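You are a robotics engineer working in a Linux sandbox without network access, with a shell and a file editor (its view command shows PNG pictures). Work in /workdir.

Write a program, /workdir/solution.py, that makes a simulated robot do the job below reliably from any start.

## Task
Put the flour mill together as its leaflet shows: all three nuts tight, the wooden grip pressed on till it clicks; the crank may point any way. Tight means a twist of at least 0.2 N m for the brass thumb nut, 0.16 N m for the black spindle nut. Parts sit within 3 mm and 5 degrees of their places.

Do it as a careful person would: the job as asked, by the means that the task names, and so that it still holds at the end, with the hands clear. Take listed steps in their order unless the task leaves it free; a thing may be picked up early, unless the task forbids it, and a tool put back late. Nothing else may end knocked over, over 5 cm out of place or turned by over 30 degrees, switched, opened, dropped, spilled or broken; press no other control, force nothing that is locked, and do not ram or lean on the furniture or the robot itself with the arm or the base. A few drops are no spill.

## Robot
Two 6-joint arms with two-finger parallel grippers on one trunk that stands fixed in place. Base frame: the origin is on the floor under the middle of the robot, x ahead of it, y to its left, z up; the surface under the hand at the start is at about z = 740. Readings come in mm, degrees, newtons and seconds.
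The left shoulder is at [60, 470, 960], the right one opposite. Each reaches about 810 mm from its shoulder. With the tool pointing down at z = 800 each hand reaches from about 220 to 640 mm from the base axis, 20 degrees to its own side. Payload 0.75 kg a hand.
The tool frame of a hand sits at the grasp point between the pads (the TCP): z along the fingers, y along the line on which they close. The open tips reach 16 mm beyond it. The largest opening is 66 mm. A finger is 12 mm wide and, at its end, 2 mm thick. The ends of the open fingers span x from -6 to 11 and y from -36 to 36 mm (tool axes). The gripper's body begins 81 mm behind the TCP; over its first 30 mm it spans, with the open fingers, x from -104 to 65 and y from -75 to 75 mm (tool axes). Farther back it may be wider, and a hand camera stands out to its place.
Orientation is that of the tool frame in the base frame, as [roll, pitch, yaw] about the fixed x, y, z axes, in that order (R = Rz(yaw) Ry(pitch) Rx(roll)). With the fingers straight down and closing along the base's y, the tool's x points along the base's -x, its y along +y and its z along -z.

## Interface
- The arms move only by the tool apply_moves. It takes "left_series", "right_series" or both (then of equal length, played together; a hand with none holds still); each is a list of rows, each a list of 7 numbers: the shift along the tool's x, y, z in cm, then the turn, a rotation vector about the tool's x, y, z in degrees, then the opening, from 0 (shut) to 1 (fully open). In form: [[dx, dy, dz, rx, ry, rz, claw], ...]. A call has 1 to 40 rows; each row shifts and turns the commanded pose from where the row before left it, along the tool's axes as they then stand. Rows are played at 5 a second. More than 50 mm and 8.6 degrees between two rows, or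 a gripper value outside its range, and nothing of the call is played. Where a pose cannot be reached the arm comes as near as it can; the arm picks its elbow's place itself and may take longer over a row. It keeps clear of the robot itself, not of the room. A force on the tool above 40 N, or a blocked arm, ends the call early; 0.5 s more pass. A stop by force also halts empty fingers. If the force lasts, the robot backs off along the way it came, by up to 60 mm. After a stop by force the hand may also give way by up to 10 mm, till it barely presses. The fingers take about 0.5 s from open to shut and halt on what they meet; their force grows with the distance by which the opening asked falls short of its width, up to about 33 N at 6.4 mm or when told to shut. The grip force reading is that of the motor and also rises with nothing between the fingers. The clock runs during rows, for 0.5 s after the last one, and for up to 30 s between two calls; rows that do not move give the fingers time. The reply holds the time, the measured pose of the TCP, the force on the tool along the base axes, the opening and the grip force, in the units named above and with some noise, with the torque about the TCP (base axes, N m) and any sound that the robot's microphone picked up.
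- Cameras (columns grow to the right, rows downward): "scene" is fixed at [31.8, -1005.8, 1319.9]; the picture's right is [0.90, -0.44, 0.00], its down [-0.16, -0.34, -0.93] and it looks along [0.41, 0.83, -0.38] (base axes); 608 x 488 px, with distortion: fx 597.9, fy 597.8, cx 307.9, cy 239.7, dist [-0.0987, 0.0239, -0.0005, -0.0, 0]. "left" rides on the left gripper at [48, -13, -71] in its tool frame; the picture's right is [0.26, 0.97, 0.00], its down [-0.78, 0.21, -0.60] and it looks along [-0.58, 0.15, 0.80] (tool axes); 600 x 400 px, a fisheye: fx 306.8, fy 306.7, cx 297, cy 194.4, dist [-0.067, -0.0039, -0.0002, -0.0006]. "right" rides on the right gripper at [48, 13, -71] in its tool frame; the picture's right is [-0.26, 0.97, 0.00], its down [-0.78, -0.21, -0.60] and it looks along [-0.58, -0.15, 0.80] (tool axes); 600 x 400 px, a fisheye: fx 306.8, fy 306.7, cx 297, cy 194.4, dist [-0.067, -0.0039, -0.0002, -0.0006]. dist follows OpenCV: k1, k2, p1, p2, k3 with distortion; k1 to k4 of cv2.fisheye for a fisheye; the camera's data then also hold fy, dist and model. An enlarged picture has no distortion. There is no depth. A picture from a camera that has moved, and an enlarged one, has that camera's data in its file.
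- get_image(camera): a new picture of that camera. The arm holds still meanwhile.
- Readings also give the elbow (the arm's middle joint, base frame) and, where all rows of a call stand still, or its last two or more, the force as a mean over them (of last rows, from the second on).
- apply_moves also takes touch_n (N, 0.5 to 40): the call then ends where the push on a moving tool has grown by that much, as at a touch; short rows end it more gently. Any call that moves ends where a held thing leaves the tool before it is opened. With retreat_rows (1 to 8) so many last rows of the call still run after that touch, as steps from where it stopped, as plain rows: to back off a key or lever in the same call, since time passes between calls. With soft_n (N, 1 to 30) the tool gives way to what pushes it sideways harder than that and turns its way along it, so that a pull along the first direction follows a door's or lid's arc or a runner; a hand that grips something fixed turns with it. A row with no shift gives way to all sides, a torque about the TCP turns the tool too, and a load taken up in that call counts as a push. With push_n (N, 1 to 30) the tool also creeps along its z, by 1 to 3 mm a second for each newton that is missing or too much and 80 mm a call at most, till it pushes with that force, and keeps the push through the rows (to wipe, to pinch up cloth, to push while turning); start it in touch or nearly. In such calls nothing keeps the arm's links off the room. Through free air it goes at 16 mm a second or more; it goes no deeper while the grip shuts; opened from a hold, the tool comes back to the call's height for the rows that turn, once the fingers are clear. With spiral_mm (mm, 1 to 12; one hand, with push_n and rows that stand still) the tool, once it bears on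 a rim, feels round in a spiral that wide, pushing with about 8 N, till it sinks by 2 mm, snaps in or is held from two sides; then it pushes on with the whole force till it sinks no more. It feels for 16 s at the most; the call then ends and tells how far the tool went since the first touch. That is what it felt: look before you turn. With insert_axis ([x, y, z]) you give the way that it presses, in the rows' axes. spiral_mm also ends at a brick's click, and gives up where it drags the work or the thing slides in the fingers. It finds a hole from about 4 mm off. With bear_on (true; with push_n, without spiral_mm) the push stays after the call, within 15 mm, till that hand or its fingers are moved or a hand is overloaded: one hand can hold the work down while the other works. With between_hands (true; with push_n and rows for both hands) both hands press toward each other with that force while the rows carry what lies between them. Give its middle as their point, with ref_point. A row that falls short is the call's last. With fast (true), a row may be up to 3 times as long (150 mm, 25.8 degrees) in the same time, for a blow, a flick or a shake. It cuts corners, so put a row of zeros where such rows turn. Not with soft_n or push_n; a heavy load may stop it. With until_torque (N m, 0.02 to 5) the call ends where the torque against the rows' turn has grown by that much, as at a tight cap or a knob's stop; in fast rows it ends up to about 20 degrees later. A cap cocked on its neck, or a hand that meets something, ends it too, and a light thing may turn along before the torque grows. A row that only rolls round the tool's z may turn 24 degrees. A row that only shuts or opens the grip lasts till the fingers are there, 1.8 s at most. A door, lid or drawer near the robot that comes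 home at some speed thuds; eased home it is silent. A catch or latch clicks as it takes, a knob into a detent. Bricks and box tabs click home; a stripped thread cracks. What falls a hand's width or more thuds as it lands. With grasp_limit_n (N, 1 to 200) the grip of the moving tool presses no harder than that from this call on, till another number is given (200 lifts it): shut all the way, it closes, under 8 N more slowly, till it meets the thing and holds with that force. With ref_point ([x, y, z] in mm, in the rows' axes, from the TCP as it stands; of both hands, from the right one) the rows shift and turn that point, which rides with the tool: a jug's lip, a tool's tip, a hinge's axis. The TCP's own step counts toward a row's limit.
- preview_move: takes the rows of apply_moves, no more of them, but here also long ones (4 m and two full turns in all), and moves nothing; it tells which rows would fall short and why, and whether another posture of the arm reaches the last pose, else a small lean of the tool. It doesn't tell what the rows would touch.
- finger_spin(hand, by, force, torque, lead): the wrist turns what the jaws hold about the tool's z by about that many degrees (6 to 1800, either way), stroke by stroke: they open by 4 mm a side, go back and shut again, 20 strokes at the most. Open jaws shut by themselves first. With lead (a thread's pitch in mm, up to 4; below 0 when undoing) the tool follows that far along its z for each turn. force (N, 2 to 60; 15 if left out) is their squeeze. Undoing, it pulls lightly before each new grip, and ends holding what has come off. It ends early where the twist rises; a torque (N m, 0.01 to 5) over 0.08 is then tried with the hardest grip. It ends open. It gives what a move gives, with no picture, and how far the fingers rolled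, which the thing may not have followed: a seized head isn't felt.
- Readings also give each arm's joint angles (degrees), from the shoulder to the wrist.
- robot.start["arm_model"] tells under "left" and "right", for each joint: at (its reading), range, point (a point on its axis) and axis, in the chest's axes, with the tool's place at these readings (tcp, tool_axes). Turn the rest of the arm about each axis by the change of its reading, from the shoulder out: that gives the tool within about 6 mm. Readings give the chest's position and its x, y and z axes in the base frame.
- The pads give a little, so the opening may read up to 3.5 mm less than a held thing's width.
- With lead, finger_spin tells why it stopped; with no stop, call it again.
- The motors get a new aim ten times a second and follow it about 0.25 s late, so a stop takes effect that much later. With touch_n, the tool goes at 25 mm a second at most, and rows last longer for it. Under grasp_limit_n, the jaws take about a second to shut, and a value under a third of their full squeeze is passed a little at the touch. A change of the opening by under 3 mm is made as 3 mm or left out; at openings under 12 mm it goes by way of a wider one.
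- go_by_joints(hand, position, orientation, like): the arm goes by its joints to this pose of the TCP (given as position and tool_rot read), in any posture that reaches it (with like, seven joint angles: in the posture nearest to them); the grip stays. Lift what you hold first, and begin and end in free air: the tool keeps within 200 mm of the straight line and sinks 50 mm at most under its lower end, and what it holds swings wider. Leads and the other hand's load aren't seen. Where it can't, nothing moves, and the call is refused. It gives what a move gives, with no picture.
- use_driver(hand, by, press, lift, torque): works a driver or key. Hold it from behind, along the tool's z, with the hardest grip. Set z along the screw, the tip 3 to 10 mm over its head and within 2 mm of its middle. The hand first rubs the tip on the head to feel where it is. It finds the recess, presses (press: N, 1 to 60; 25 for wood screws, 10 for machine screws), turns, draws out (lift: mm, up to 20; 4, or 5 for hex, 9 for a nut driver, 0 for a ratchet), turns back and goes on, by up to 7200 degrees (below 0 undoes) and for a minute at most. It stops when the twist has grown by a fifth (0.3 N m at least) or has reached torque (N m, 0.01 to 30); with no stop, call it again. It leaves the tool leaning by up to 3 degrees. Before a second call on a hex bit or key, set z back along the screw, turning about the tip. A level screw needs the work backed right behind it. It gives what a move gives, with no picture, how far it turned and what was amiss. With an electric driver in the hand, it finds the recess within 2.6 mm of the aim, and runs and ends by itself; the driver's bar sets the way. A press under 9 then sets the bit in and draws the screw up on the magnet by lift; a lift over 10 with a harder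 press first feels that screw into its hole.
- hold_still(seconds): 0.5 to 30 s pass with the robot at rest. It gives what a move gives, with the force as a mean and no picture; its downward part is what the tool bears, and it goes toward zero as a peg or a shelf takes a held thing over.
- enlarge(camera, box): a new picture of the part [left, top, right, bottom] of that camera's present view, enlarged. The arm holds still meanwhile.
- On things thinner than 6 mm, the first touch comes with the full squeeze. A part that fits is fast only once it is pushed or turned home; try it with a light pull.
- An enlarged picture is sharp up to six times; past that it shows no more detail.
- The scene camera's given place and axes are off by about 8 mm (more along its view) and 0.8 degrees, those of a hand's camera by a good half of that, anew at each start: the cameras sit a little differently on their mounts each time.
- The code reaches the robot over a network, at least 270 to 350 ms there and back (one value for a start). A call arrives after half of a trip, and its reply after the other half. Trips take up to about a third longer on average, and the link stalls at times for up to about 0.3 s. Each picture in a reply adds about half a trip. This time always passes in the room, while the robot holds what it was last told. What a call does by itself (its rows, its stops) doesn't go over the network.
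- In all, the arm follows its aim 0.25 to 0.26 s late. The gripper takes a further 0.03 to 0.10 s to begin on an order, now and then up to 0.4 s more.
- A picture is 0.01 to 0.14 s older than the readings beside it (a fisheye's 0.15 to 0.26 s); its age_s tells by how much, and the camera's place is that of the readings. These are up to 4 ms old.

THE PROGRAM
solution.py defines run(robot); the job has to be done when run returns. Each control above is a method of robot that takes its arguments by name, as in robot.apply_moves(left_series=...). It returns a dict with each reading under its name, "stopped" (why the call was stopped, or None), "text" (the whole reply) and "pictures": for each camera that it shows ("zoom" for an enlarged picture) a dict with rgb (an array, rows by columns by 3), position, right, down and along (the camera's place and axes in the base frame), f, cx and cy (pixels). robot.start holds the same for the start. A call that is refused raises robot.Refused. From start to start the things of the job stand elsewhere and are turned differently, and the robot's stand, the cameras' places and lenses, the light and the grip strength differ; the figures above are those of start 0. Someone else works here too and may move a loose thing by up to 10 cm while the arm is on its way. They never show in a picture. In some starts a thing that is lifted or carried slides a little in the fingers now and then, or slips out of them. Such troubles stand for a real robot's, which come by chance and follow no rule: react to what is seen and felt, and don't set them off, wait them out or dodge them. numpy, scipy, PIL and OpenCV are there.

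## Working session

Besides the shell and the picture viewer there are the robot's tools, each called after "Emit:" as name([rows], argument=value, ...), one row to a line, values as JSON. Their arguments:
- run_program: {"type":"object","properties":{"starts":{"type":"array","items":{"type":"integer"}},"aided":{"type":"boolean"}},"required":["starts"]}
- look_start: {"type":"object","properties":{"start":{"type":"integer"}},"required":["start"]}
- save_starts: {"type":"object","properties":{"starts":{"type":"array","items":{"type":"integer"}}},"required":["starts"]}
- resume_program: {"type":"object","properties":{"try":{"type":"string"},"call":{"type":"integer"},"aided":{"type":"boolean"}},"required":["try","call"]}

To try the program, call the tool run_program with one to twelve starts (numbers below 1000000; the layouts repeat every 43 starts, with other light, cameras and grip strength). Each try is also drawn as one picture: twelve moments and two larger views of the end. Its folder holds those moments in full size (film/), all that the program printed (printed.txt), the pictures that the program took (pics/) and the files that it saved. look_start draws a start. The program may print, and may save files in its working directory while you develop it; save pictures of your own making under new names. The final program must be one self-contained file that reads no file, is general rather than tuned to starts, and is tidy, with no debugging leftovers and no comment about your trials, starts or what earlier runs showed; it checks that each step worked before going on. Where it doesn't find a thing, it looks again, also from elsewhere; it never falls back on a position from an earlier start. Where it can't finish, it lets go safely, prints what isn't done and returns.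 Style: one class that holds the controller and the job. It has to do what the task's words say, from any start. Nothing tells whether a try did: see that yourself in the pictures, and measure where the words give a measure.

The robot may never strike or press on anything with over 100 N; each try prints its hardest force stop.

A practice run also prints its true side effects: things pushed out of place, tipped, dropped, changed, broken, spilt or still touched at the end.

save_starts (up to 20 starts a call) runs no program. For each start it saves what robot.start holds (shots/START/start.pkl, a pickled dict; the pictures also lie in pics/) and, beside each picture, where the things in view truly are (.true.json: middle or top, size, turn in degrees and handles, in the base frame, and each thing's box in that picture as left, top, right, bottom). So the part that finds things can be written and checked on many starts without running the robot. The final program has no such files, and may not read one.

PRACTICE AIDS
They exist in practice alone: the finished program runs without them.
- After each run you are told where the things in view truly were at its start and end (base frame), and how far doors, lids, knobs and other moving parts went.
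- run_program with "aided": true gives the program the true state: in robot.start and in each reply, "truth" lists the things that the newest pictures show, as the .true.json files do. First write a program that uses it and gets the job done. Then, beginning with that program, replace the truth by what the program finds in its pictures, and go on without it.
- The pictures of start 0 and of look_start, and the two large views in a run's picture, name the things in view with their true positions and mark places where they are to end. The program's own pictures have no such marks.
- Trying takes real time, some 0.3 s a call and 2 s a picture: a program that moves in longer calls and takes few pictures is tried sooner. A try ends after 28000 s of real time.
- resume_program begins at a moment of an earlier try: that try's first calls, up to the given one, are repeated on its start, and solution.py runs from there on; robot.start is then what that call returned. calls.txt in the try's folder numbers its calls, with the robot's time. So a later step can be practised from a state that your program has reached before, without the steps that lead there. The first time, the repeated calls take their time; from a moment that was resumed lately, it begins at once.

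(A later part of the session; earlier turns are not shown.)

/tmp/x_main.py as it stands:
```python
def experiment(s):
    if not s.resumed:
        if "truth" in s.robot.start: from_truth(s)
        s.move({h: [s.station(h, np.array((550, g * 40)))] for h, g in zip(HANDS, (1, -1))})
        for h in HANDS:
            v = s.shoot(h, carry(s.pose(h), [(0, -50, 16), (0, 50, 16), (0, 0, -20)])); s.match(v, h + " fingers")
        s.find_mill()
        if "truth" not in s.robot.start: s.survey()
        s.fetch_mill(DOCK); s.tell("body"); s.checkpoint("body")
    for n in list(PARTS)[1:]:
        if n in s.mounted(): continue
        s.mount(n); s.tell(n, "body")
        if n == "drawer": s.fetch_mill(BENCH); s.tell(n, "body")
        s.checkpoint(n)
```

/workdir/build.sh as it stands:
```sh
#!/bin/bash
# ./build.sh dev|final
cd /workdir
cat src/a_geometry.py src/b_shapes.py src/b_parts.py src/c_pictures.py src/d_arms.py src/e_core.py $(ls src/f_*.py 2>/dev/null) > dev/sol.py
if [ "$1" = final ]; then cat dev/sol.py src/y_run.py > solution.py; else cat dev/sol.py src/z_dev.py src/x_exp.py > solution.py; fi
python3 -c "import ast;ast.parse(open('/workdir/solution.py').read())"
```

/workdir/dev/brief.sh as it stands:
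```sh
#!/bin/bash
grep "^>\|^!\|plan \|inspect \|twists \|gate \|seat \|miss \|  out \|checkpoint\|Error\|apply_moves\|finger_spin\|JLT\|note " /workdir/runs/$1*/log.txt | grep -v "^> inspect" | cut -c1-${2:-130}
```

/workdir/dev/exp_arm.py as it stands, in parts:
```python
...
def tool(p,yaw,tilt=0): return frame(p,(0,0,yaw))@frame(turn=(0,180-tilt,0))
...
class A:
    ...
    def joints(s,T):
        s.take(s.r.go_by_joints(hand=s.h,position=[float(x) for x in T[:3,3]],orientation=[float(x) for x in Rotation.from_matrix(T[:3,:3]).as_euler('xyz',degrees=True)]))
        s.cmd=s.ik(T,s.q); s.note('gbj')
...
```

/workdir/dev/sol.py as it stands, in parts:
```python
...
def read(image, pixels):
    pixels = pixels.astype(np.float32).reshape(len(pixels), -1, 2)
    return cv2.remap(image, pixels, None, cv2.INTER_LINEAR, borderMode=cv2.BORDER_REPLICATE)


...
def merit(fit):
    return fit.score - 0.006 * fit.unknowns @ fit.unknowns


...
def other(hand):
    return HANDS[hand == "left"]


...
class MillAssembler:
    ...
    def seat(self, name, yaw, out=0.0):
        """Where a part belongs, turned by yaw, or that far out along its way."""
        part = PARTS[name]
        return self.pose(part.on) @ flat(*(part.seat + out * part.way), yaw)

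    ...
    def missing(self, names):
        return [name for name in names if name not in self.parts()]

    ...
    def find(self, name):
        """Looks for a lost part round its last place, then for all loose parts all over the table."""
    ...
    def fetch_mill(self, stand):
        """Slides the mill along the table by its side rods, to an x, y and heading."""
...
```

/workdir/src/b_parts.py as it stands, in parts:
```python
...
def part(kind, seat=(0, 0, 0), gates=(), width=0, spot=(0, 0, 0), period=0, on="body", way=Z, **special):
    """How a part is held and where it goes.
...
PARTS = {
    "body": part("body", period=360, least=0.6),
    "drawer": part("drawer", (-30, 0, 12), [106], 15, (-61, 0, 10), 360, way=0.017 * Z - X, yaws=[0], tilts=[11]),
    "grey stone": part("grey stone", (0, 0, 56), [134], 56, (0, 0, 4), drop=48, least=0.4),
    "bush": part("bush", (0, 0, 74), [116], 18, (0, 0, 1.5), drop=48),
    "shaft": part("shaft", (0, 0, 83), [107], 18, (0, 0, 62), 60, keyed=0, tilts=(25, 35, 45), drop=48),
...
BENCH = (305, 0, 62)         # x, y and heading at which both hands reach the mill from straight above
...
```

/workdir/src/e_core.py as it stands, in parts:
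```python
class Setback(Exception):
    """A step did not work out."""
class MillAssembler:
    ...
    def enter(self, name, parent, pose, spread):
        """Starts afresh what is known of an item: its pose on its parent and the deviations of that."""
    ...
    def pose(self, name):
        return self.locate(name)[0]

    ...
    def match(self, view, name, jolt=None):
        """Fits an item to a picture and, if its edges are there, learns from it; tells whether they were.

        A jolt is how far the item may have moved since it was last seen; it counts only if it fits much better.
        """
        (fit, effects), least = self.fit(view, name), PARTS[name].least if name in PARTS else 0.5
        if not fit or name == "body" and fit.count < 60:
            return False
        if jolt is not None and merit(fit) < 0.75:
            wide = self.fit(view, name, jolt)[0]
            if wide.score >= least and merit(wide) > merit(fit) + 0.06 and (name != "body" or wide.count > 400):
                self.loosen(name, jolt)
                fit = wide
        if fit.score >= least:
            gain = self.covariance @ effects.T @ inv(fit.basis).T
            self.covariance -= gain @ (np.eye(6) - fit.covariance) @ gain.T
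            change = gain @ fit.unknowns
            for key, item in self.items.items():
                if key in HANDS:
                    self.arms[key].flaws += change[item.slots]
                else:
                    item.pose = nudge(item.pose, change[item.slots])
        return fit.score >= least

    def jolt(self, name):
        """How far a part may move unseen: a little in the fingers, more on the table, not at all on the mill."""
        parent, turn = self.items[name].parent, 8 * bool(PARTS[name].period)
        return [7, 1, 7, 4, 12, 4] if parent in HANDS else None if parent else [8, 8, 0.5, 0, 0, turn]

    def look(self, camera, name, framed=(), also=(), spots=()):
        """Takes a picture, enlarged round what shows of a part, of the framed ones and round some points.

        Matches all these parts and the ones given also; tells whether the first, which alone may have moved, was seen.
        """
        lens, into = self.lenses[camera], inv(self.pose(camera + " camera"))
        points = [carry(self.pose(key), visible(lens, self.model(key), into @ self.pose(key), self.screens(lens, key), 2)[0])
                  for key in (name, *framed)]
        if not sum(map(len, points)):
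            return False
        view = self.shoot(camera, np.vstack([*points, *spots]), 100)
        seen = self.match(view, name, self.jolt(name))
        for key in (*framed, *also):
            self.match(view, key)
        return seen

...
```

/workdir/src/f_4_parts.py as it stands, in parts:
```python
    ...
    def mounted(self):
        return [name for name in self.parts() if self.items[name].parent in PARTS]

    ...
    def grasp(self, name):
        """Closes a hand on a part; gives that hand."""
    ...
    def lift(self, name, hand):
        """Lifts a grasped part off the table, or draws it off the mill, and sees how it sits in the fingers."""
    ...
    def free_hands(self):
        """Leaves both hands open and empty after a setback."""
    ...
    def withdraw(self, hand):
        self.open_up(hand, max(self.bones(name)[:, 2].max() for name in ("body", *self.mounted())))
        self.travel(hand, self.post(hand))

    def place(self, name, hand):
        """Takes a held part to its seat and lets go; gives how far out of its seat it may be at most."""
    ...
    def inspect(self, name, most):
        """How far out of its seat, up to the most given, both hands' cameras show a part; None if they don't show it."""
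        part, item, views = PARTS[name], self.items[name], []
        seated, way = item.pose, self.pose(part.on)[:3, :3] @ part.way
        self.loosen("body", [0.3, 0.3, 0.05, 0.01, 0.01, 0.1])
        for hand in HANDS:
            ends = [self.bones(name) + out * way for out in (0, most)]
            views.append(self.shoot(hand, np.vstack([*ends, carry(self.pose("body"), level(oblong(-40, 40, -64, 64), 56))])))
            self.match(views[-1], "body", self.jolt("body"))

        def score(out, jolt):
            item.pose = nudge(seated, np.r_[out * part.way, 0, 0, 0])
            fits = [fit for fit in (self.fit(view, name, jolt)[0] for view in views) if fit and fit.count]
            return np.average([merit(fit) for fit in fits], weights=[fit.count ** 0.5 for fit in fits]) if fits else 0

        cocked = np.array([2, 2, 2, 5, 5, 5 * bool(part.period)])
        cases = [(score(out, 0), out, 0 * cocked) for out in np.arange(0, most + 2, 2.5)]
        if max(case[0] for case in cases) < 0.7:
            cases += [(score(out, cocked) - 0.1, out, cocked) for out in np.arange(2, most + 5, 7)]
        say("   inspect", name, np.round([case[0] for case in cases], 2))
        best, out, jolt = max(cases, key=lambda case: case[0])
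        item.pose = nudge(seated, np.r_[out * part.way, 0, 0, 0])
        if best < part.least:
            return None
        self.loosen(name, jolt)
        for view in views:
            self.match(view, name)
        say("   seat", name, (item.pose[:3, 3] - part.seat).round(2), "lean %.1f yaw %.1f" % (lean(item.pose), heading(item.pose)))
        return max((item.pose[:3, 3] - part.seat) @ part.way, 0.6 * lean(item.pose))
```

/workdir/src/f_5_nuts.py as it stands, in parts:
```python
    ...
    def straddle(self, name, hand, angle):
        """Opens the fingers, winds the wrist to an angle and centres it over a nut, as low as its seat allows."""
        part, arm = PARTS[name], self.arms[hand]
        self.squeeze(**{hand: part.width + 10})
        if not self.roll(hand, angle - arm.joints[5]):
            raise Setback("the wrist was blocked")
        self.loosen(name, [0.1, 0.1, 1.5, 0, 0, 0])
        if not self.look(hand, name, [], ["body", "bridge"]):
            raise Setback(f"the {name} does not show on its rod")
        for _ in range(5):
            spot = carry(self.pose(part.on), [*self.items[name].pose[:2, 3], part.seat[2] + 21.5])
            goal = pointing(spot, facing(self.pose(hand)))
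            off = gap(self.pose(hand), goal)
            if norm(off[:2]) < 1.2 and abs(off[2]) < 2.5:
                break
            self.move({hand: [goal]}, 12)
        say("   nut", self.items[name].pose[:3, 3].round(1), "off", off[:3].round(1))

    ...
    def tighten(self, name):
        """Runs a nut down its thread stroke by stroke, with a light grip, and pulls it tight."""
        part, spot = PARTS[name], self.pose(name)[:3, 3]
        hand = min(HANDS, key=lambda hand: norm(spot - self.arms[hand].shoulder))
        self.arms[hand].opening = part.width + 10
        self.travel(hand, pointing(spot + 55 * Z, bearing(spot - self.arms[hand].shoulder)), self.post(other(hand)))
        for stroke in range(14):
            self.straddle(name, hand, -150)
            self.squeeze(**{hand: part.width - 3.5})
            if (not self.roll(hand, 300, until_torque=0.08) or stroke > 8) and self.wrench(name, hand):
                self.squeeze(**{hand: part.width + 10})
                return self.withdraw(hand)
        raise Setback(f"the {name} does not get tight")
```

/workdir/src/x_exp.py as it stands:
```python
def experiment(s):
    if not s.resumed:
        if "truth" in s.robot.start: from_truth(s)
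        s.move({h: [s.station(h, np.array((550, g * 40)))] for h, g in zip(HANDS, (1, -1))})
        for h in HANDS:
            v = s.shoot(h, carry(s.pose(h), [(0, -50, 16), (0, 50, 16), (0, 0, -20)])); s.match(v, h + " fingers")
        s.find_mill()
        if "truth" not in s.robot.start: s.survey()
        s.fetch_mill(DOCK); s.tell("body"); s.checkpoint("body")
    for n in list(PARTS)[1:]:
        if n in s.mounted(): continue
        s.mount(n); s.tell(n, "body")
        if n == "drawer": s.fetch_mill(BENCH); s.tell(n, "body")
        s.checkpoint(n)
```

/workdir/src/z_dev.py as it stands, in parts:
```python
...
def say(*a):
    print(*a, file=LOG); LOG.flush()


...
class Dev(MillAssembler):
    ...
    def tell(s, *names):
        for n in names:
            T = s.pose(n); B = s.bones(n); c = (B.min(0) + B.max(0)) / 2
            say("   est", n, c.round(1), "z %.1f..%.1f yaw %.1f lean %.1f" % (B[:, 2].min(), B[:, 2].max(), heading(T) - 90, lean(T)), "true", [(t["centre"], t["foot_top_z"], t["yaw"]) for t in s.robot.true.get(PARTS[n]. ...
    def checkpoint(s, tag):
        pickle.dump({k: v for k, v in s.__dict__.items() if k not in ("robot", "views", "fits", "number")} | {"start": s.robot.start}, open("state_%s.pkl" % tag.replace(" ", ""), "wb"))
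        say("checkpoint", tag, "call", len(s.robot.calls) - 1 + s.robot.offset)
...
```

```bash
cd /workdir && dev/brief.sh 032 150; grep "   nut\|   est" runs/032_start2/log.txt | cut -c1-170
```

```text
> grasp #0 t714 thumb nut 1
   plan thumb nut 1 right cost 9.6 tilt 0 swing 2 place 9.5 [340   0] 0.3s
> place #10 t733 thumb nut 1 right
> pass_gate #12 t740 thumb nut 1 right 13
   v006 left  thumb nut 1   JLT 0.89 n  28 u2.7 [ -1.3  -1.4  15.5 -14.7  10.8  -2.5] 0.3s
! Setback in pass_gate the thumb nut 1 slid in the fingers
! Setback in place the thumb nut 1 slid in the fingers
note the thumb nut 1 slid in the fingers
> set_down #14 t740 right
> grasp #20 t757 thumb nut 1
   plan thumb nut 1 right cost 9.3 tilt 0 swing 2 place 9.3 [340   0] 0.3s
   v007 right thumb nut 1   JLT 0.83 n 303 u1.6 [11.5  7.4 -0.6 -0.   0.   0. ] 0.5s
> place #29 t772 thumb nut 1 right
> pass_gate #31 t779 thumb nut 1 right 13
   v012 left  thumb nut 1   JLT 0.71 n 102 u0.4 [ 0.2  1.   0.8  2.6 -1.7 -0.1] 0.5s
   miss [1.08 0.36] [ 0.13  0.34  1.08  0.11 -0.11 -0.11]
   v015 right thumb nut 1   JLT 0.77 n 273 u0.6 [-0.7 -0.6  1.  -2.5  2.3  0. ] 0.5s
   gate 13 lag 10.9
   v016 right thumb nut 1   JLT 0.75 n 275 u0.1 [-0.  -0.1 -0.1 -1.2  0.6  0. ] 0.4s
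   gate 13 lag 7.2
   out 6.5745175828265365
   inspect thumb nut 1 [0.2  0.55 0.63 0.62 0.5  0.22 0.61 0.61]
   seat thumb nut 1 [0.97 0.11 6.04] lean 1.1 yaw -20.0
checkpoint on thumb nut 1 call 432
> tighten #53 t816 thumb nut 1
   #66 apply_moves None left hand out of reach, approached as far as the arm can: row 2 (row 2: joint 6 at its end (1 is at the shoulder); short by 1.
   #68 apply_moves None left hand out of reach, approached as far as the arm can: row 1 (row 1: joint 6 at its end (1 is at the shoulder); short by 1.
   #72 apply_moves None left hand out of reach, approached as far as the arm can: row 2 (row 2: joint 6 at its end (1 is at the shoulder); short by 4.
   #74 apply_moves None left hand out of reach, approached as far as the arm can: row 1 (row 1: joint 6 at its end (1 is at the shoulder); short by 1.
   #76 apply_moves None left hand out of reach, approached as far as the arm can: row 1 (row 1: joint 6 at its end (1 is at the shoulder); short by 2.
   #81 apply_moves None left hand out of reach, approached as far as the arm can: row 1 (row 1: joint 6 at its end (1 is at the shoulder); short by 2.
   #83 apply_moves None left hand out of reach, approached as far as the arm can: row 1 (row 1: joint 6 at its end (1 is at the shoulder); short by 1.
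   #86 apply_moves None left hand out of reach, approached as far as the arm can: row 1 (row 1: joint 6 at its end (1 is at the shoulder); short by 1.
   #88 apply_moves None left hand out of reach, approached as far as the arm can: row 1 (row 1: joint 6 at its end (1 is at the shoulder); short by 1.
   #92 apply_moves None left hand out of reach, approached as far as the arm can: row 1 (row 1: joint 6 at its end (1 is at the shoulder); short by 4.
   #95 apply_moves None left hand out of reach, approached as far as the arm can: row 1 (row 1: joint 6 at its end (1 is at the shoulder); short by 1.
   #97 apply_moves None left hand out of reach, approached as far as the arm can: row 1 (row 1: joint 6 at its end (1 is at the shoulder); short by 3.
   #100 apply_moves None left hand out of reach, approached as far as the arm can: row 1 (row 1: joint 6 at its end (1 is at the shoulder); short by 1
   #102 apply_moves None left hand out of reach, approached as far as the arm can: row 1 (row 1: joint 6 at its end (1 is at the shoulder); short by 1
   #105 apply_moves None left hand out of reach, approached as far as the arm can: row 2 (row 2: joint 6 at its end (1 is at the shoulder); short by 4
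   #109 apply_moves None left hand out of reach, approached as far as the arm can: row 1 (row 1: joint 6 at its end (1 is at the shoulder); short by 1
   #111 apply_moves None left hand out of reach, approached as far as the arm can: row 1 (row 1: joint 6 at its end (1 is at the shoulder); short by 1
   #116 apply_moves None left hand out of reach, approached as far as the arm can: row 1 (row 1: joint 6 at its end (1 is at the shoulder); short by 1
   #118 apply_moves None left hand out of reach, approached as far as the arm can: row 1 (row 1: joint 6 at its end (1 is at the shoulder); short by 1
   #121 apply_moves None left hand out of reach, approached as far as the arm can: row 2 (row 2: joint 6 at its end (1 is at the shoulder); short by 4
   #124 apply_moves None left hand out of reach, approached as far as the arm can: row 1 (row 1: joint 6 at its end (1 is at the shoulder); short by 1
   #126 apply_moves None left hand out of reach, approached as far as the arm can: row 1 (row 1: joint 6 at its end (1 is at the shoulder); short by 1
   twists [ 0.01 -0.    0.06  0.01]
   #137 apply_moves None left hand out of reach, approached as far as the arm can: row 1 (row 1: joint 6 at its end (1 is at the shoulder); short by 1
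   #140 apply_moves None left hand out of reach, approached as far as the arm can: row 1 (row 1: joint 6 at its end (1 is at the shoulder); short by 6
   #144 apply_moves None left hand out of reach, approached as far as the arm can: row 1 (row 1: joint 6 at its end (1 is at the shoulder); short by 3
   #146 apply_moves None left hand out of reach, approached as far as the arm can: row 1 (row 1: joint 6 at its end (1 is at the shoulder); short by 1
   twists [-0.02  0.02  0.    0.08]
   #158 apply_moves None left hand out of reach, approached as far as the arm can: row 1 (row 1: joint 6 at its end (1 is at the shoulder); short by 2
   #161 apply_moves None left hand out of reach, approached as far as the arm can: row 1 (row 1: joint 6 at its end (1 is at the shoulder); short by 4
   #163 apply_moves None left hand out of reach, approached as far as the arm can: row 2 (row 2: joint 6 at its end (1 is at the shoulder); short by 3
   #166 apply_moves None left hand out of reach, approached as far as the arm can: row 1 (row 1: joint 6 at its end (1 is at the shoulder); short by 1
   #168 apply_moves None left hand out of reach, approached as far as the arm can: row 1 (row 1: joint 6 at its end (1 is at the shoulder); short by 1
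   twists [0.02 0.07 0.04 0.06]
   #177 apply_moves None left hand out of reach, approached as far as the arm can: row 1 (row 1: joint 6 at its end (1 is at the shoulder); short by 1
   #179 apply_moves None left hand out of reach, approached as far as the arm can: row 2 (row 2: joint 6 at its end (1 is at the shoulder); short by 5
   #180 apply_moves None left hand out of reach, approached as far as the arm can: row 2 (row 2: joint 6 at its end (1 is at the shoulder); short by 4
   #182 apply_moves None left hand out of reach, approached as far as the arm can: row 1 (row 1: joint 6 at its end (1 is at the shoulder); short by 9
   #185 apply_moves None left hand out of reach, approached as far as the arm can: row 1 (row 1: joint 6 at its end (1 is at the shoulder); short by 1
   #187 apply_moves None left hand out of reach, approached as far as the arm can: row 1 (row 1: joint 6 at its end (1 is at the shoulder); short by 1
   twists [ 0.02  0.02  0.05 -0.01]
   #196 apply_moves None left hand out of reach, approached as far as the arm can: row 1 (row 1: joint 6 at its end (1 is at the shoulder); short by 1
   #198 apply_moves None left hand out of reach, approached as far as the arm can: row 2 (row 2: joint 6 at its end (1 is at the shoulder); short by 5
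   #199 apply_moves None left hand out of reach, approached as far as the arm can: row 2 (row 2: joint 6 at its end (1 is at the shoulder); short by 5
   #201 apply_moves None left hand out of reach, approached as far as the arm can: row 2 (row 2: joint 6 at its end (1 is at the shoulder); short by 3
   #204 apply_moves None left hand out of reach, approached as far as the arm can: row 1 (row 1: joint 6 at its end (1 is at the shoulder); short by 2
   #206 apply_moves None left hand out of reach, approached as far as the arm can: row 1 (row 1: joint 6 at its end (1 is at the shoulder); short by 3
   twists [-0.02  0.01 -0.02  0.01]
! Setback in tighten the thumb nut 1 does not get tight
note the thumb nut 1 does not get tight
> grasp #221 t1043 thumb nut 1
   plan thumb nut 1 left cost 10.5 tilt 2 swing -1 place 9.2 [340   0] 0.7s
   v040 left  thumb nut 1   JLT 0.77 n 248 u1.1 [ 0.1 -1.3 -7.4  1.6  1.4  0. ] 0.5s
> place #231 t1064 thumb nut 1 left
   v041 right body          JLT 0.70 n 588 u0.7 [ 0.4  4.2  0.2  0.   0.  -3.3] 0.6s
   #233 apply_moves stopped in row 3 (left hand): the held thing left the tool; the commanded pose is now the measured one stopped in row 3 (left hand
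! Setback in place the thumb nut 1 slipped out
note the thumb nut 1 slipped out
    raise SystemError("lost " + name)
SystemError: lost thumb nut 1
   nut [  0.2  64.2 150.9] off [-0.2 -0.1  0.7]
   nut [ -0.   64.1 150.6] off [ 0.2 -0.2 -1. ]
   nut [ -0.   63.9 150.3] off [ 0.3 -0.6  1.7]
   nut [ -0.   63.9 150.3] off [-0.1  0.3  0.4]
   nut [  0.   63.8 150.4] off [-0.2 -0.5  0.9]
   nut [  0.   63.8 150.4] off [0.4 0.6 0.7]
   nut [  0.   63.9 150.1] off [-0.1 -0.   0.6]
   nut [  0.   63.7 150.5] off [-0.4 -0.5  0.2]
   nut [  0.   63.7 150.4] off [0.2 0.9 0.2]
   nut [  0.   63.8 150.4] off [ 0.7 -0.5 -0.9]
   nut [ -0.   63.7 150.4] off [-0.8  0.5 -0.4]
   nut [ -0.2  63.8 150.5] off [-1.  -0.4  1.3]
   nut [ -0.1  63.8 150.3] off [ 0.6  0.5 -1.3]
   nut [ -0.2  63.9 150.4] off [-2.  -0.2 -0.5]
   nut [ -0.1  63.9 150.1] off [ 0.   0.8 -0.7]
   nut [ -0.1  63.9 150.4] off [-2.  -1.8 -2.2]
   nut [ -0.1  63.8 150.4] off [ 0.2  0.5 -2.3]
   nut [ -0.   63.7 150.5] off [-1.4 -1.2  1.3]
   nut [ -0.   63.7 150.6] off [-1.2  2.7 -2.8]
```

```bash
cd /workdir && python3 - <<'E'
def sub(f,a,b):
    t=open(f).read(); assert t.count(a)==1,(f,a,t.count(a)); open(f,'w').write(t.replace(a,b))
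sub('src/f_5_nuts.py','angle - arm.joints[5])','angle - arm.joints[5] * arm.axes[5] @ arm.tool[:3, 2])')
sub('src/f_5_nuts.py','''                return self.withdraw(hand)
        raise Setback(f"the {name} does not get tight")
''','''                break
        else:
            raise Setback(f"the {name} does not get tight")
        self.withdraw(hand)
        self.items[name].pose[2, 3] = part.seat[2]
        if self.inspect(name, part.thread) > 2.5:
            raise Setback(f"the {name} is not down on its seat")
''')
sub('src/e_core.py','''        seen = self.match(view, name, self.jolt(name))
''','''        seen = self.match(view, name, None if self.items[name].parent == other(camera) else self.jolt(name))
''')
sub('src/e_core.py','''wide.score >= least and merit(wide) > merit(fit) + 0.06 and (name != "body" or wide.count > 400)''','''wide.score >= least and merit(wide) > merit(fit) + 0.06 and wide.count > (400 if name == "body" else 70)''')
sub('src/f_4_parts.py','''        if best < part.least:
            return None
''','''        if best < part.least:
            return np.inf
''')
sub('src/f_4_parts.py',"show a part; None if they don't show it.","show a part; infinite if they don't.")
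E
cat > src/f_6_job.py <<'E'

    # ------------------------------------------------------------ the job

    def put_on(self, name):
        """Brings a part to its seat, or a nut to its thread."""
        if self.missing([name]):
            raise SystemError("lost " + name)
            self.find(name)
        hand = self.grasp(name)
        if not self.arms[hand].taken.on_mill:
            self.places[name] = self.arms[hand].taken.pose
        self.lift(name, hand)
        out = self.inspect(name, self.place(name, hand))
        if out == np.inf:
            self.enter(name, None, self.pose(name), [0] * 6)
            self.items[name].lost = True
        if out > PARTS[name].thread + 2.5:
            raise Setback(f"the {name} is not in its place")

    def insist(self, step, *arguments):
        """Tries a step anew after each setback, up to six times."""
        for attempt in range(6):
            try:
                return step(*arguments)
            except Setback as setback:
                say(f"note {setback}")
                self.free_hands()
                if attempt == 5 or attempt > 1:
                    raise
E
python3 - <<'E'
t=open('/tmp/x_main.py').read()
t=t[:t.index('    for n in list(PARTS)[1:]')]+'''    for n in list(PARTS)[1:]:
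        if n not in s.mounted():
            s.insist(s.put_on, n)
            if PARTS[n].thread: s.checkpoint("on " + n)
        elif s.resumed != "on" + n.replace(" ", ""): continue
        if PARTS[n].thread: s.insist(s.tighten, n)
        s.tell(n, "body")
        if n == "drawer": s.fetch_mill(BENCH); s.tell(n, "body")
        s.checkpoint(n)
'''
open('/workdir/src/x_exp.py','w').write(t); open('/tmp/x_main.py','w').write(t)
E
./build.sh dev && echo "/workdir/runs/032_start2/state_onthumbnut1.pkl 432" > resume.txt
```

```text
(no output)
```

Emit:
resume_program(try="032_start2", call=432, aided=true)

```text
start 2: the program ran to its end; ended at 1269 s after 251 calls; force stops 0; side effects: none; picture: runs/033_start2/film.png
truly, at the start (base frame, mm): red mill body middle [536.0, -5.0, 835.0], turned -95.0 degrees; flour drawer middle [500.0, -155.0, 767.0], turned -90.0 degrees; grey millstone middle [431.0, 208.0, 759.0], turned -96.0 degrees; brass bush middle [525.0, 328.0, 754.0], turned -96.0 degrees; drive shaft middle [643.0, 169.0, 798.0], turned -96.0 degrees; beige millstone middle [443.0, 317.0, 760.0], turned -96.0 degrees; wooden stone casing middle [540.0, 193.0, 771.0], turned -96.0 degrees; copper hopper middle [629.0, 298.0, 770.0], turned -96.0 degrees; black pillar middle [677.0, -180.0, 791.0], turned -90.0 degrees; black pillar middle [677.0, -280.0, 791.0], turned -90.0 degrees; red bridge bar middle [620.0, -230.0, 762.0], turned -90.0 degrees; mill crank middle [558.0, -278.0, 765.0], turned -90.0 degrees; brass thumb nut middle [500.0, -235.0, 757.0], turned -90.0 degrees; brass thumb nut middle [500.0, -305.0, 757.0], turned -90.0 degrees; black spindle nut middle [440.0, -235.0, 758.0], turned -90.0 degrees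; wooden crank grip middle [440.0, -305.0, 770.0], turned -90.0 degrees
truly, at the end (base frame, mm): red mill body middle [304.0, -3.0, 835.0], turned -29.0 degrees; flour drawer middle [288.0, -30.0, 768.0], turned -29.0 degrees; drive shaft middle [304.0, -3.0, 870.0], turned -125.0 degrees; wooden stone casing middle [304.0, -3.0, 816.0], turned -155.0 degrees; copper hopper middle [304.0, -3.0, 854.0], turned -165.0 degrees; black pillar middle [248.0, 28.0, 836.0], turned -48.0 degrees; black pillar middle [360.0, -33.0, 836.0], turned 33.0 degrees; red bridge bar middle [304.0, -3.0, 881.0], turned -29.0 degrees; mill crank middle [558.0, -278.0, 765.0], turned -89.0 degrees; brass thumb nut middle [248.0, 28.0, 892.0], turned -83.0 degrees; brass thumb nut middle [360.0, -33.0, 892.0], turned -137.0 degrees; black spindle nut middle [440.0, -235.0, 758.0], turned -90.0 degrees; wooden crank grip middle [440.0, -305.0, 770.0], turned -90.0 degrees; crank board middle [555.0, -230.0, 752.0], turned -90.0 degrees; flour mill leaflet middle [819.0, 25.0, 873.0], turned -91.0 degrees; millstone board middle [542.0, 256.0, 752.0], turned -96.0 degrees
ent call last):
  File "solution.py", line 1614, in run
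    try: experiment(job)
         ~~~~~~~~~~^^^^^
  File "solution.py", line 1628, in experiment
    s.insist(s.put_on, n)
    ~~~~~~~~^^^^^^^^^^^^^
  File "solution.py", line 1488, in insist
    return step(*arguments)
  File "solution.py", line 1473, in put_on
    hand = self.grasp(name)
  File "solution.py", line 1592, in outer
    try: return inner(s, *a, **k)
                ~~~~~^^^^^^^^^^^^
  File "solution.py", line 1220, in grasp
    raise Setback(f"the fingers missed the {name}")
<run_path>.Setback: the fingers missed the crank
```

```bash
cd /workdir && dev/brief.sh 033 150 | head -70; grep "   nut" runs/033_start2/log.txt | awk '{gsub(/[][]/," "); printf "%s ", $4}'; echo; grep "   est" runs/033_start2/log.txt | cut -c1-190
```

```text
> tighten #0 t816 thumb nut 1
   #51 apply_moves stopped in row 6 (left hand): the torque grew by the amount asked; the commanded pose is now the measured one stopped in row 6 (lef
   twists [0.23 0.25 0.3  0.24 0.23 0.2  0.21 0.19 0.13 0.14 0.09 0.08 0.2  0.23 0.25 0.31 0.32 0.36]
   inspect thumb nut 1 [0.64 0.22 0.02 0.15 0.61 0.5 ]
   seat thumb nut 1 [-0.05  0.08  0.19] lean 1.6 yaw -20.0
checkpoint thumb nut 1 call 513
> grasp #81 t964 thumb nut 2
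   plan thumb nut 2 right cost 10.5 tilt 0 swing -1 place 10.4 [340   0] 0.5s
> place #92 t986 thumb nut 2 right
> pass_gate #94 t993 thumb nut 2 right 13
   miss [1.21 0.1 ] [-0.    0.1   1.21  0.01 -0.02  0.1 ]
   gate 13 lag 12.4
   gate 13 lag 13.2
   miss [0.02 1.13] [-0.64 -0.95  0.02 -0.36  0.3   0.04]
   v026 right thumb nut 2   JLT 0.82 n 276 u0.3 [ 0.  -0.2 -0.4  0.5  1.  -0.7] 0.5s
   gate 13 lag 5.8
   out 5.4332665413404255
   inspect thumb nut 2 [0.24 0.55 0.71 0.71 0.59]
   seat thumb nut 2 [ 0.09 -0.25  6.36] lean 0.7 yaw -100.0
checkpoint on thumb nut 2 call 560
> tighten #128 t1046 thumb nut 2
   #190 apply_moves stopped in row 5 (right hand): the torque grew by the amount asked; the commanded pose is now the measured one stopped in row 5 (r
   twists [0.2  0.21 0.23 0.19 0.17 0.13 0.09 0.14 0.19 0.19 0.25 0.26 0.28 0.36]
   inspect thumb nut 2 [0.73 0.39 0.03 0.19]
   seat thumb nut 2 [-0.18 -0.38  0.41] lean 1.2 yaw -100.0
checkpoint thumb nut 2 call 648
> grasp #216 t1209 crank
   plan crank right cost 2.7 tilt 0 swing 68 place 0.7 [60  0] 0.0s
! Setback in grasp the fingers missed the crank
note the fingers missed the crank
> grasp #227 t1231 crank
   plan crank right cost 2.7 tilt 0 swing 67 place 0.7 [60  0] 0.0s
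! Setback in grasp the fingers missed the crank
note the fingers missed the crank
> grasp #240 t1251 crank
   plan crank right cost 2.7 tilt 0 swing 68 place 0.7 [60  0] 0.0s
! Setback in grasp the fingers missed the crank
note the fingers missed the crank
150.8 150.2 149.5 148.7 147.9 147.1 146.3 145.5 145.3 151.4 150.1 149.3 148.3 147.3 146.7 145.8 145.2 145.7 
   est thumb nut 1 [246.9  29.1 892.4] z 885.7..899.2 yaw -48.5 lean 1.7 true [([247.0, 28.0, 892.0], [885.0, 899.0], -83.0), ([500.0, -305.0, 757.0], [750.0, 764.0], -90.0)]
   est body [303.2  -1.8 836.9] z 744.2..929.7 yaw -28.5 lean 0.1 true [([304.0, -2.0, 835.0], [740.0, 930.0], -28.0)]
   est thumb nut 2 [359.9 -33.2 892.6] z 885.9..899.3 yaw -128.6 lean 1.2 true [([248.0, 28.0, 892.0], [885.0, 899.0], -83.0), ([360.0, -33.0, 892.0], [885.0, 899.0], -137.0)]
   est body [303.5  -2.5 836.9] z 744.1..929.6 yaw -28.6 lean 0.1 true [([304.0, -3.0, 835.0], [740.0, 930.0], -29.0)]
```

```bash
cd /workdir && awk '/checkpoint thumb nut 2/{f=1} f' runs/033_start2/log.txt | head -22 | cut -c1-160; awk '/> pass_gate #94/{f=1} f' runs/033_start2/log.txt | grep -v hidden | grep "#\|gate\|thumb nut 2" | head -34 | cut -c1-170; ls runs/033_start2/v0*.jpg | tail -7
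```

```text
checkpoint thumb nut 2 call 648
> grasp #216 t1209 crank
   plan crank right cost 2.7 tilt 0 swing 68 place 0.7 [60  0] 0.0s
   #217 right to [ 560. -263.  856.] err [-0.8 -0.3 -6.3 -0.6  0.2  0.1] F [1. 1. 2.] w 66.0
   #217 left  to [180. 162. 978.] err [-0.4  0.  -4.4  0.6  0.3  0.2] F [0. 1. 4.] w 66.0
   v040 right crank         ok  0.88 n 502 u2.3 [-3.8 -1.9  1.8  0.   0.  -0.9] 0.3s
   #219 right to [ 557. -265.  807.] err [ 1.1 -0.1  1.5 -0.4  0.2  0. ] F [-1. -1.  3.] w 66.0
   v041 right crank         ok  0.92 n 516 u0.8 [ 0.2 -0.4  0.2 -0.  -0.1  0.3] 0.2s
   #221 squeeze {'right': 47} [(47.1, 0.1)]
   #222 right to [ 557. -265.  769.] err [-0.9  0.3 -0.4 -0.1  0.2  0.2] F [-2. -0.  2.] w 47.1
   #223 squeeze {'right': 0} [(22.0, 33.1)]
! Setback in grasp the fingers missed the crank
note the fingers missed the crank
   #224 right to [ 556. -265.  769.] err [ 0.1  0.   0.   0.  -0.   0. ] F [5. 2. 7.] w 22.0
   #225 squeeze {'right': 29.0} [(29.0, 0.2)]
   #226 right to [ 556. -265.  809.] err [-0.4  0.3 -0.8 -0.1  0.4  0.2] F [ 1.  0. -5.] w 29.0
   #227 squeeze {'right': 66} [(66.0, 0.1)]
> grasp #227 t1231 crank
   plan crank right cost 2.7 tilt 0 swing 67 place 0.7 [60  0] 0.0s
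   #228 right to [ 557. -265.  857.] err [ 0.  -0.6  1.5  0.3 -0.4  0. ] F [1. 1. 2.] w 66.0
   #228 left  to [180. 162. 978.] err [-0.6 -0.2 -0.2  0.3  0.2 -0.4] F [ 0. -2. -5.] w 66.0
   v042 right crank         ok  0.93 n 504 u1.4 [-1.3  0.5  0.3  0.  -0.1  0.4] 0.3s
> pass_gate #94 t993 thumb nut 2 right 13
   v016 right thumb nut 2   ok  0.80 n 216 u1.0 [-0.   0.1  0.1  0.2 -0.1 -0. ] 0.2s
   v017 left  thumb nut 2   ok  0.72 n 103 u4.5 [ 0.2  0.5  1.2 -0.3  0.1 -0.1] 0.2s
   #97 right to [360. -32. 919.] err [-0.9 -1.  -3.9 -0.2  0.3  0.2] F [5. 6. 2.] w 24.4
   v018 right thumb nut 2   ok  0.82 n 202 u0.6 [ 0.   0.1  0.   0.1 -0.1  0. ] 0.1s
   v019 left  thumb nut 2   ok  0.67 n  98 u1.4 [-0.2 -0.2  0.2 -0.2  0.  -0. ] 0.1s
   #100 right to [360. -32. 917.] err [ 0.5 -0.8 -1.  -0.1 -0.  -0.1] F [-1. -3. -3.] w 24.4
   #101 right to [360. -32. 917.] err [ 0.3 -0.7 -0.3 -0.1 -0.  -0.1] F [-1. -1. -4.] w 24.4
   #102 right to [360. -32. 917.] err [-0.   0.1  1.2  0.  -0.   0.1] F [-1. -2. -4.] w 24.4
   #103 right to [360. -32. 907.] err [ 0.3  0.9  7.2  0.6 -0.3  0.1] F [ 0. -0.  8.] w 24.4 strain [ 0.   0.6  0.3  0.  -0.3  0.1]
   v020 right thumb nut 2   ok  0.80 n 273 u1.2 [ 0.   0.   0.   0.   0.  -0.1] 0.2s
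   gate 13 lag 12.4
   #105 right to [360. -32. 915.] err [-0.4 -0.  -0.7  0.1 -0.  -0. ] F [-2. -5. -2.] w 24.4
   #106 right to [360. -32. 910.] err [ 0.2  0.8  6.2  0.1 -0.2  0.2] F [-2. -4.  1.] w 24.4 strain [ 0.   0.   0.7  0.  -0.8  0. ]
   v021 right thumb nut 2   ok  0.80 n 272 u1.0 [ 0.   0.   0.   0.   0.  -0.1] 0.2s
   gate 13 lag 13.2
   #108 right to [360. -32. 926.] err [-0.5  0.3  1.3 -0.1  0.1  0.2] F [ 0.  1. -6.] w 24.4
   v022 right thumb nut 2   ok  0.80 n 212 u0.5 [-0.   0.  -0.   0.1  0.1 -0. ] 0.1s
   v023 left  thumb nut 2   ok  0.71 n 100 u1.3 [ 0.2  0.1  0.3 -0.1  0.1  0.1] 0.2s
   #111 right to [360. -32. 919.] err [ 0.3  0.5  1.9  0.3 -0.2  0.2] F [5. 8. 1.] w 24.4
   v024 right thumb nut 2   ok  0.81 n 207 u0.5 [-0.   0.  -0.   0.1 -0.1 -0. ] 0.1s
   v025 left  thumb nut 2   ok  0.64 n  98 u1.2 [-0.2 -0.1 -0.1 -0.2  0.   0. ] 0.1s
   #114 right to [360. -32. 917.] err [ 0.5 -0.   3.4  0.1 -0.3 -0.1] F [ 0. -0.  3.] w 24.4
   #115 right to [360. -32. 917.] err [-0.1 -0.6  0.   0.  -0.2 -0.2] F [2. 3. 3.] w 24.4
   #116 right to [360. -32. 917.] err [-0.8  0.5 -0.1  0.2  0.3  0.4] F [-5. -8. -1.] w 24.4
   #117 right to [360. -32. 917.] err [ 1.1  0.6  0.   0.1 -0.1 -0.4] F [1. 1. 1.] w 24.4
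   #118 right to [360. -32. 917.] err [-0.5 -0.8  0.  -0.4  0.3  0. ] F [-2. -4. -3.] w 24.4
   #119 right to [360. -32. 907.] err [-0.2  0.2  1.  -0.   0.   0.1] F [ -5. -10.   4.] w 24.4 strain [ 0.   0.   0.2  0.  -0.2  0. ]
   v026 right thumb nut 2   JLT 0.82 n 276 u0.3 [ 0.  -0.2 -0.4  0.5  1.  -0.7] 0.5s
   gate 13 lag 5.8
   #121 right to [360. -32. 909.] err [ 0.   0.  -0.6 -0.1 -0.1 -0.3] F [6. 7. 6.] w 24.4 strain [-0.   0.   0.2  0.1 -0.2 -0.3]
   #122 right to [360. -32. 908.] err [-0.1 -0.1  0.1 -0.  -0.1 -0. ] F [-1. -2. -1.] w 24.4
   #123 squeeze {'right': 31.4} [(31.5, 0.1)]
   #124 right to [360. -32. 966.] err [-1.4 -0.  -5.  -0.3  0.1  0.5] F [ 1.  2. -4.] w 31.5
runs/033_start2/v039.jpg
runs/033_start2/v040.jpg
runs/033_start2/v041.jpg
runs/033_start2/v042.jpg
runs/033_start2/v043.jpg
runs/033_start2/v044.jpg
runs/033_start2/v045.jpg
```

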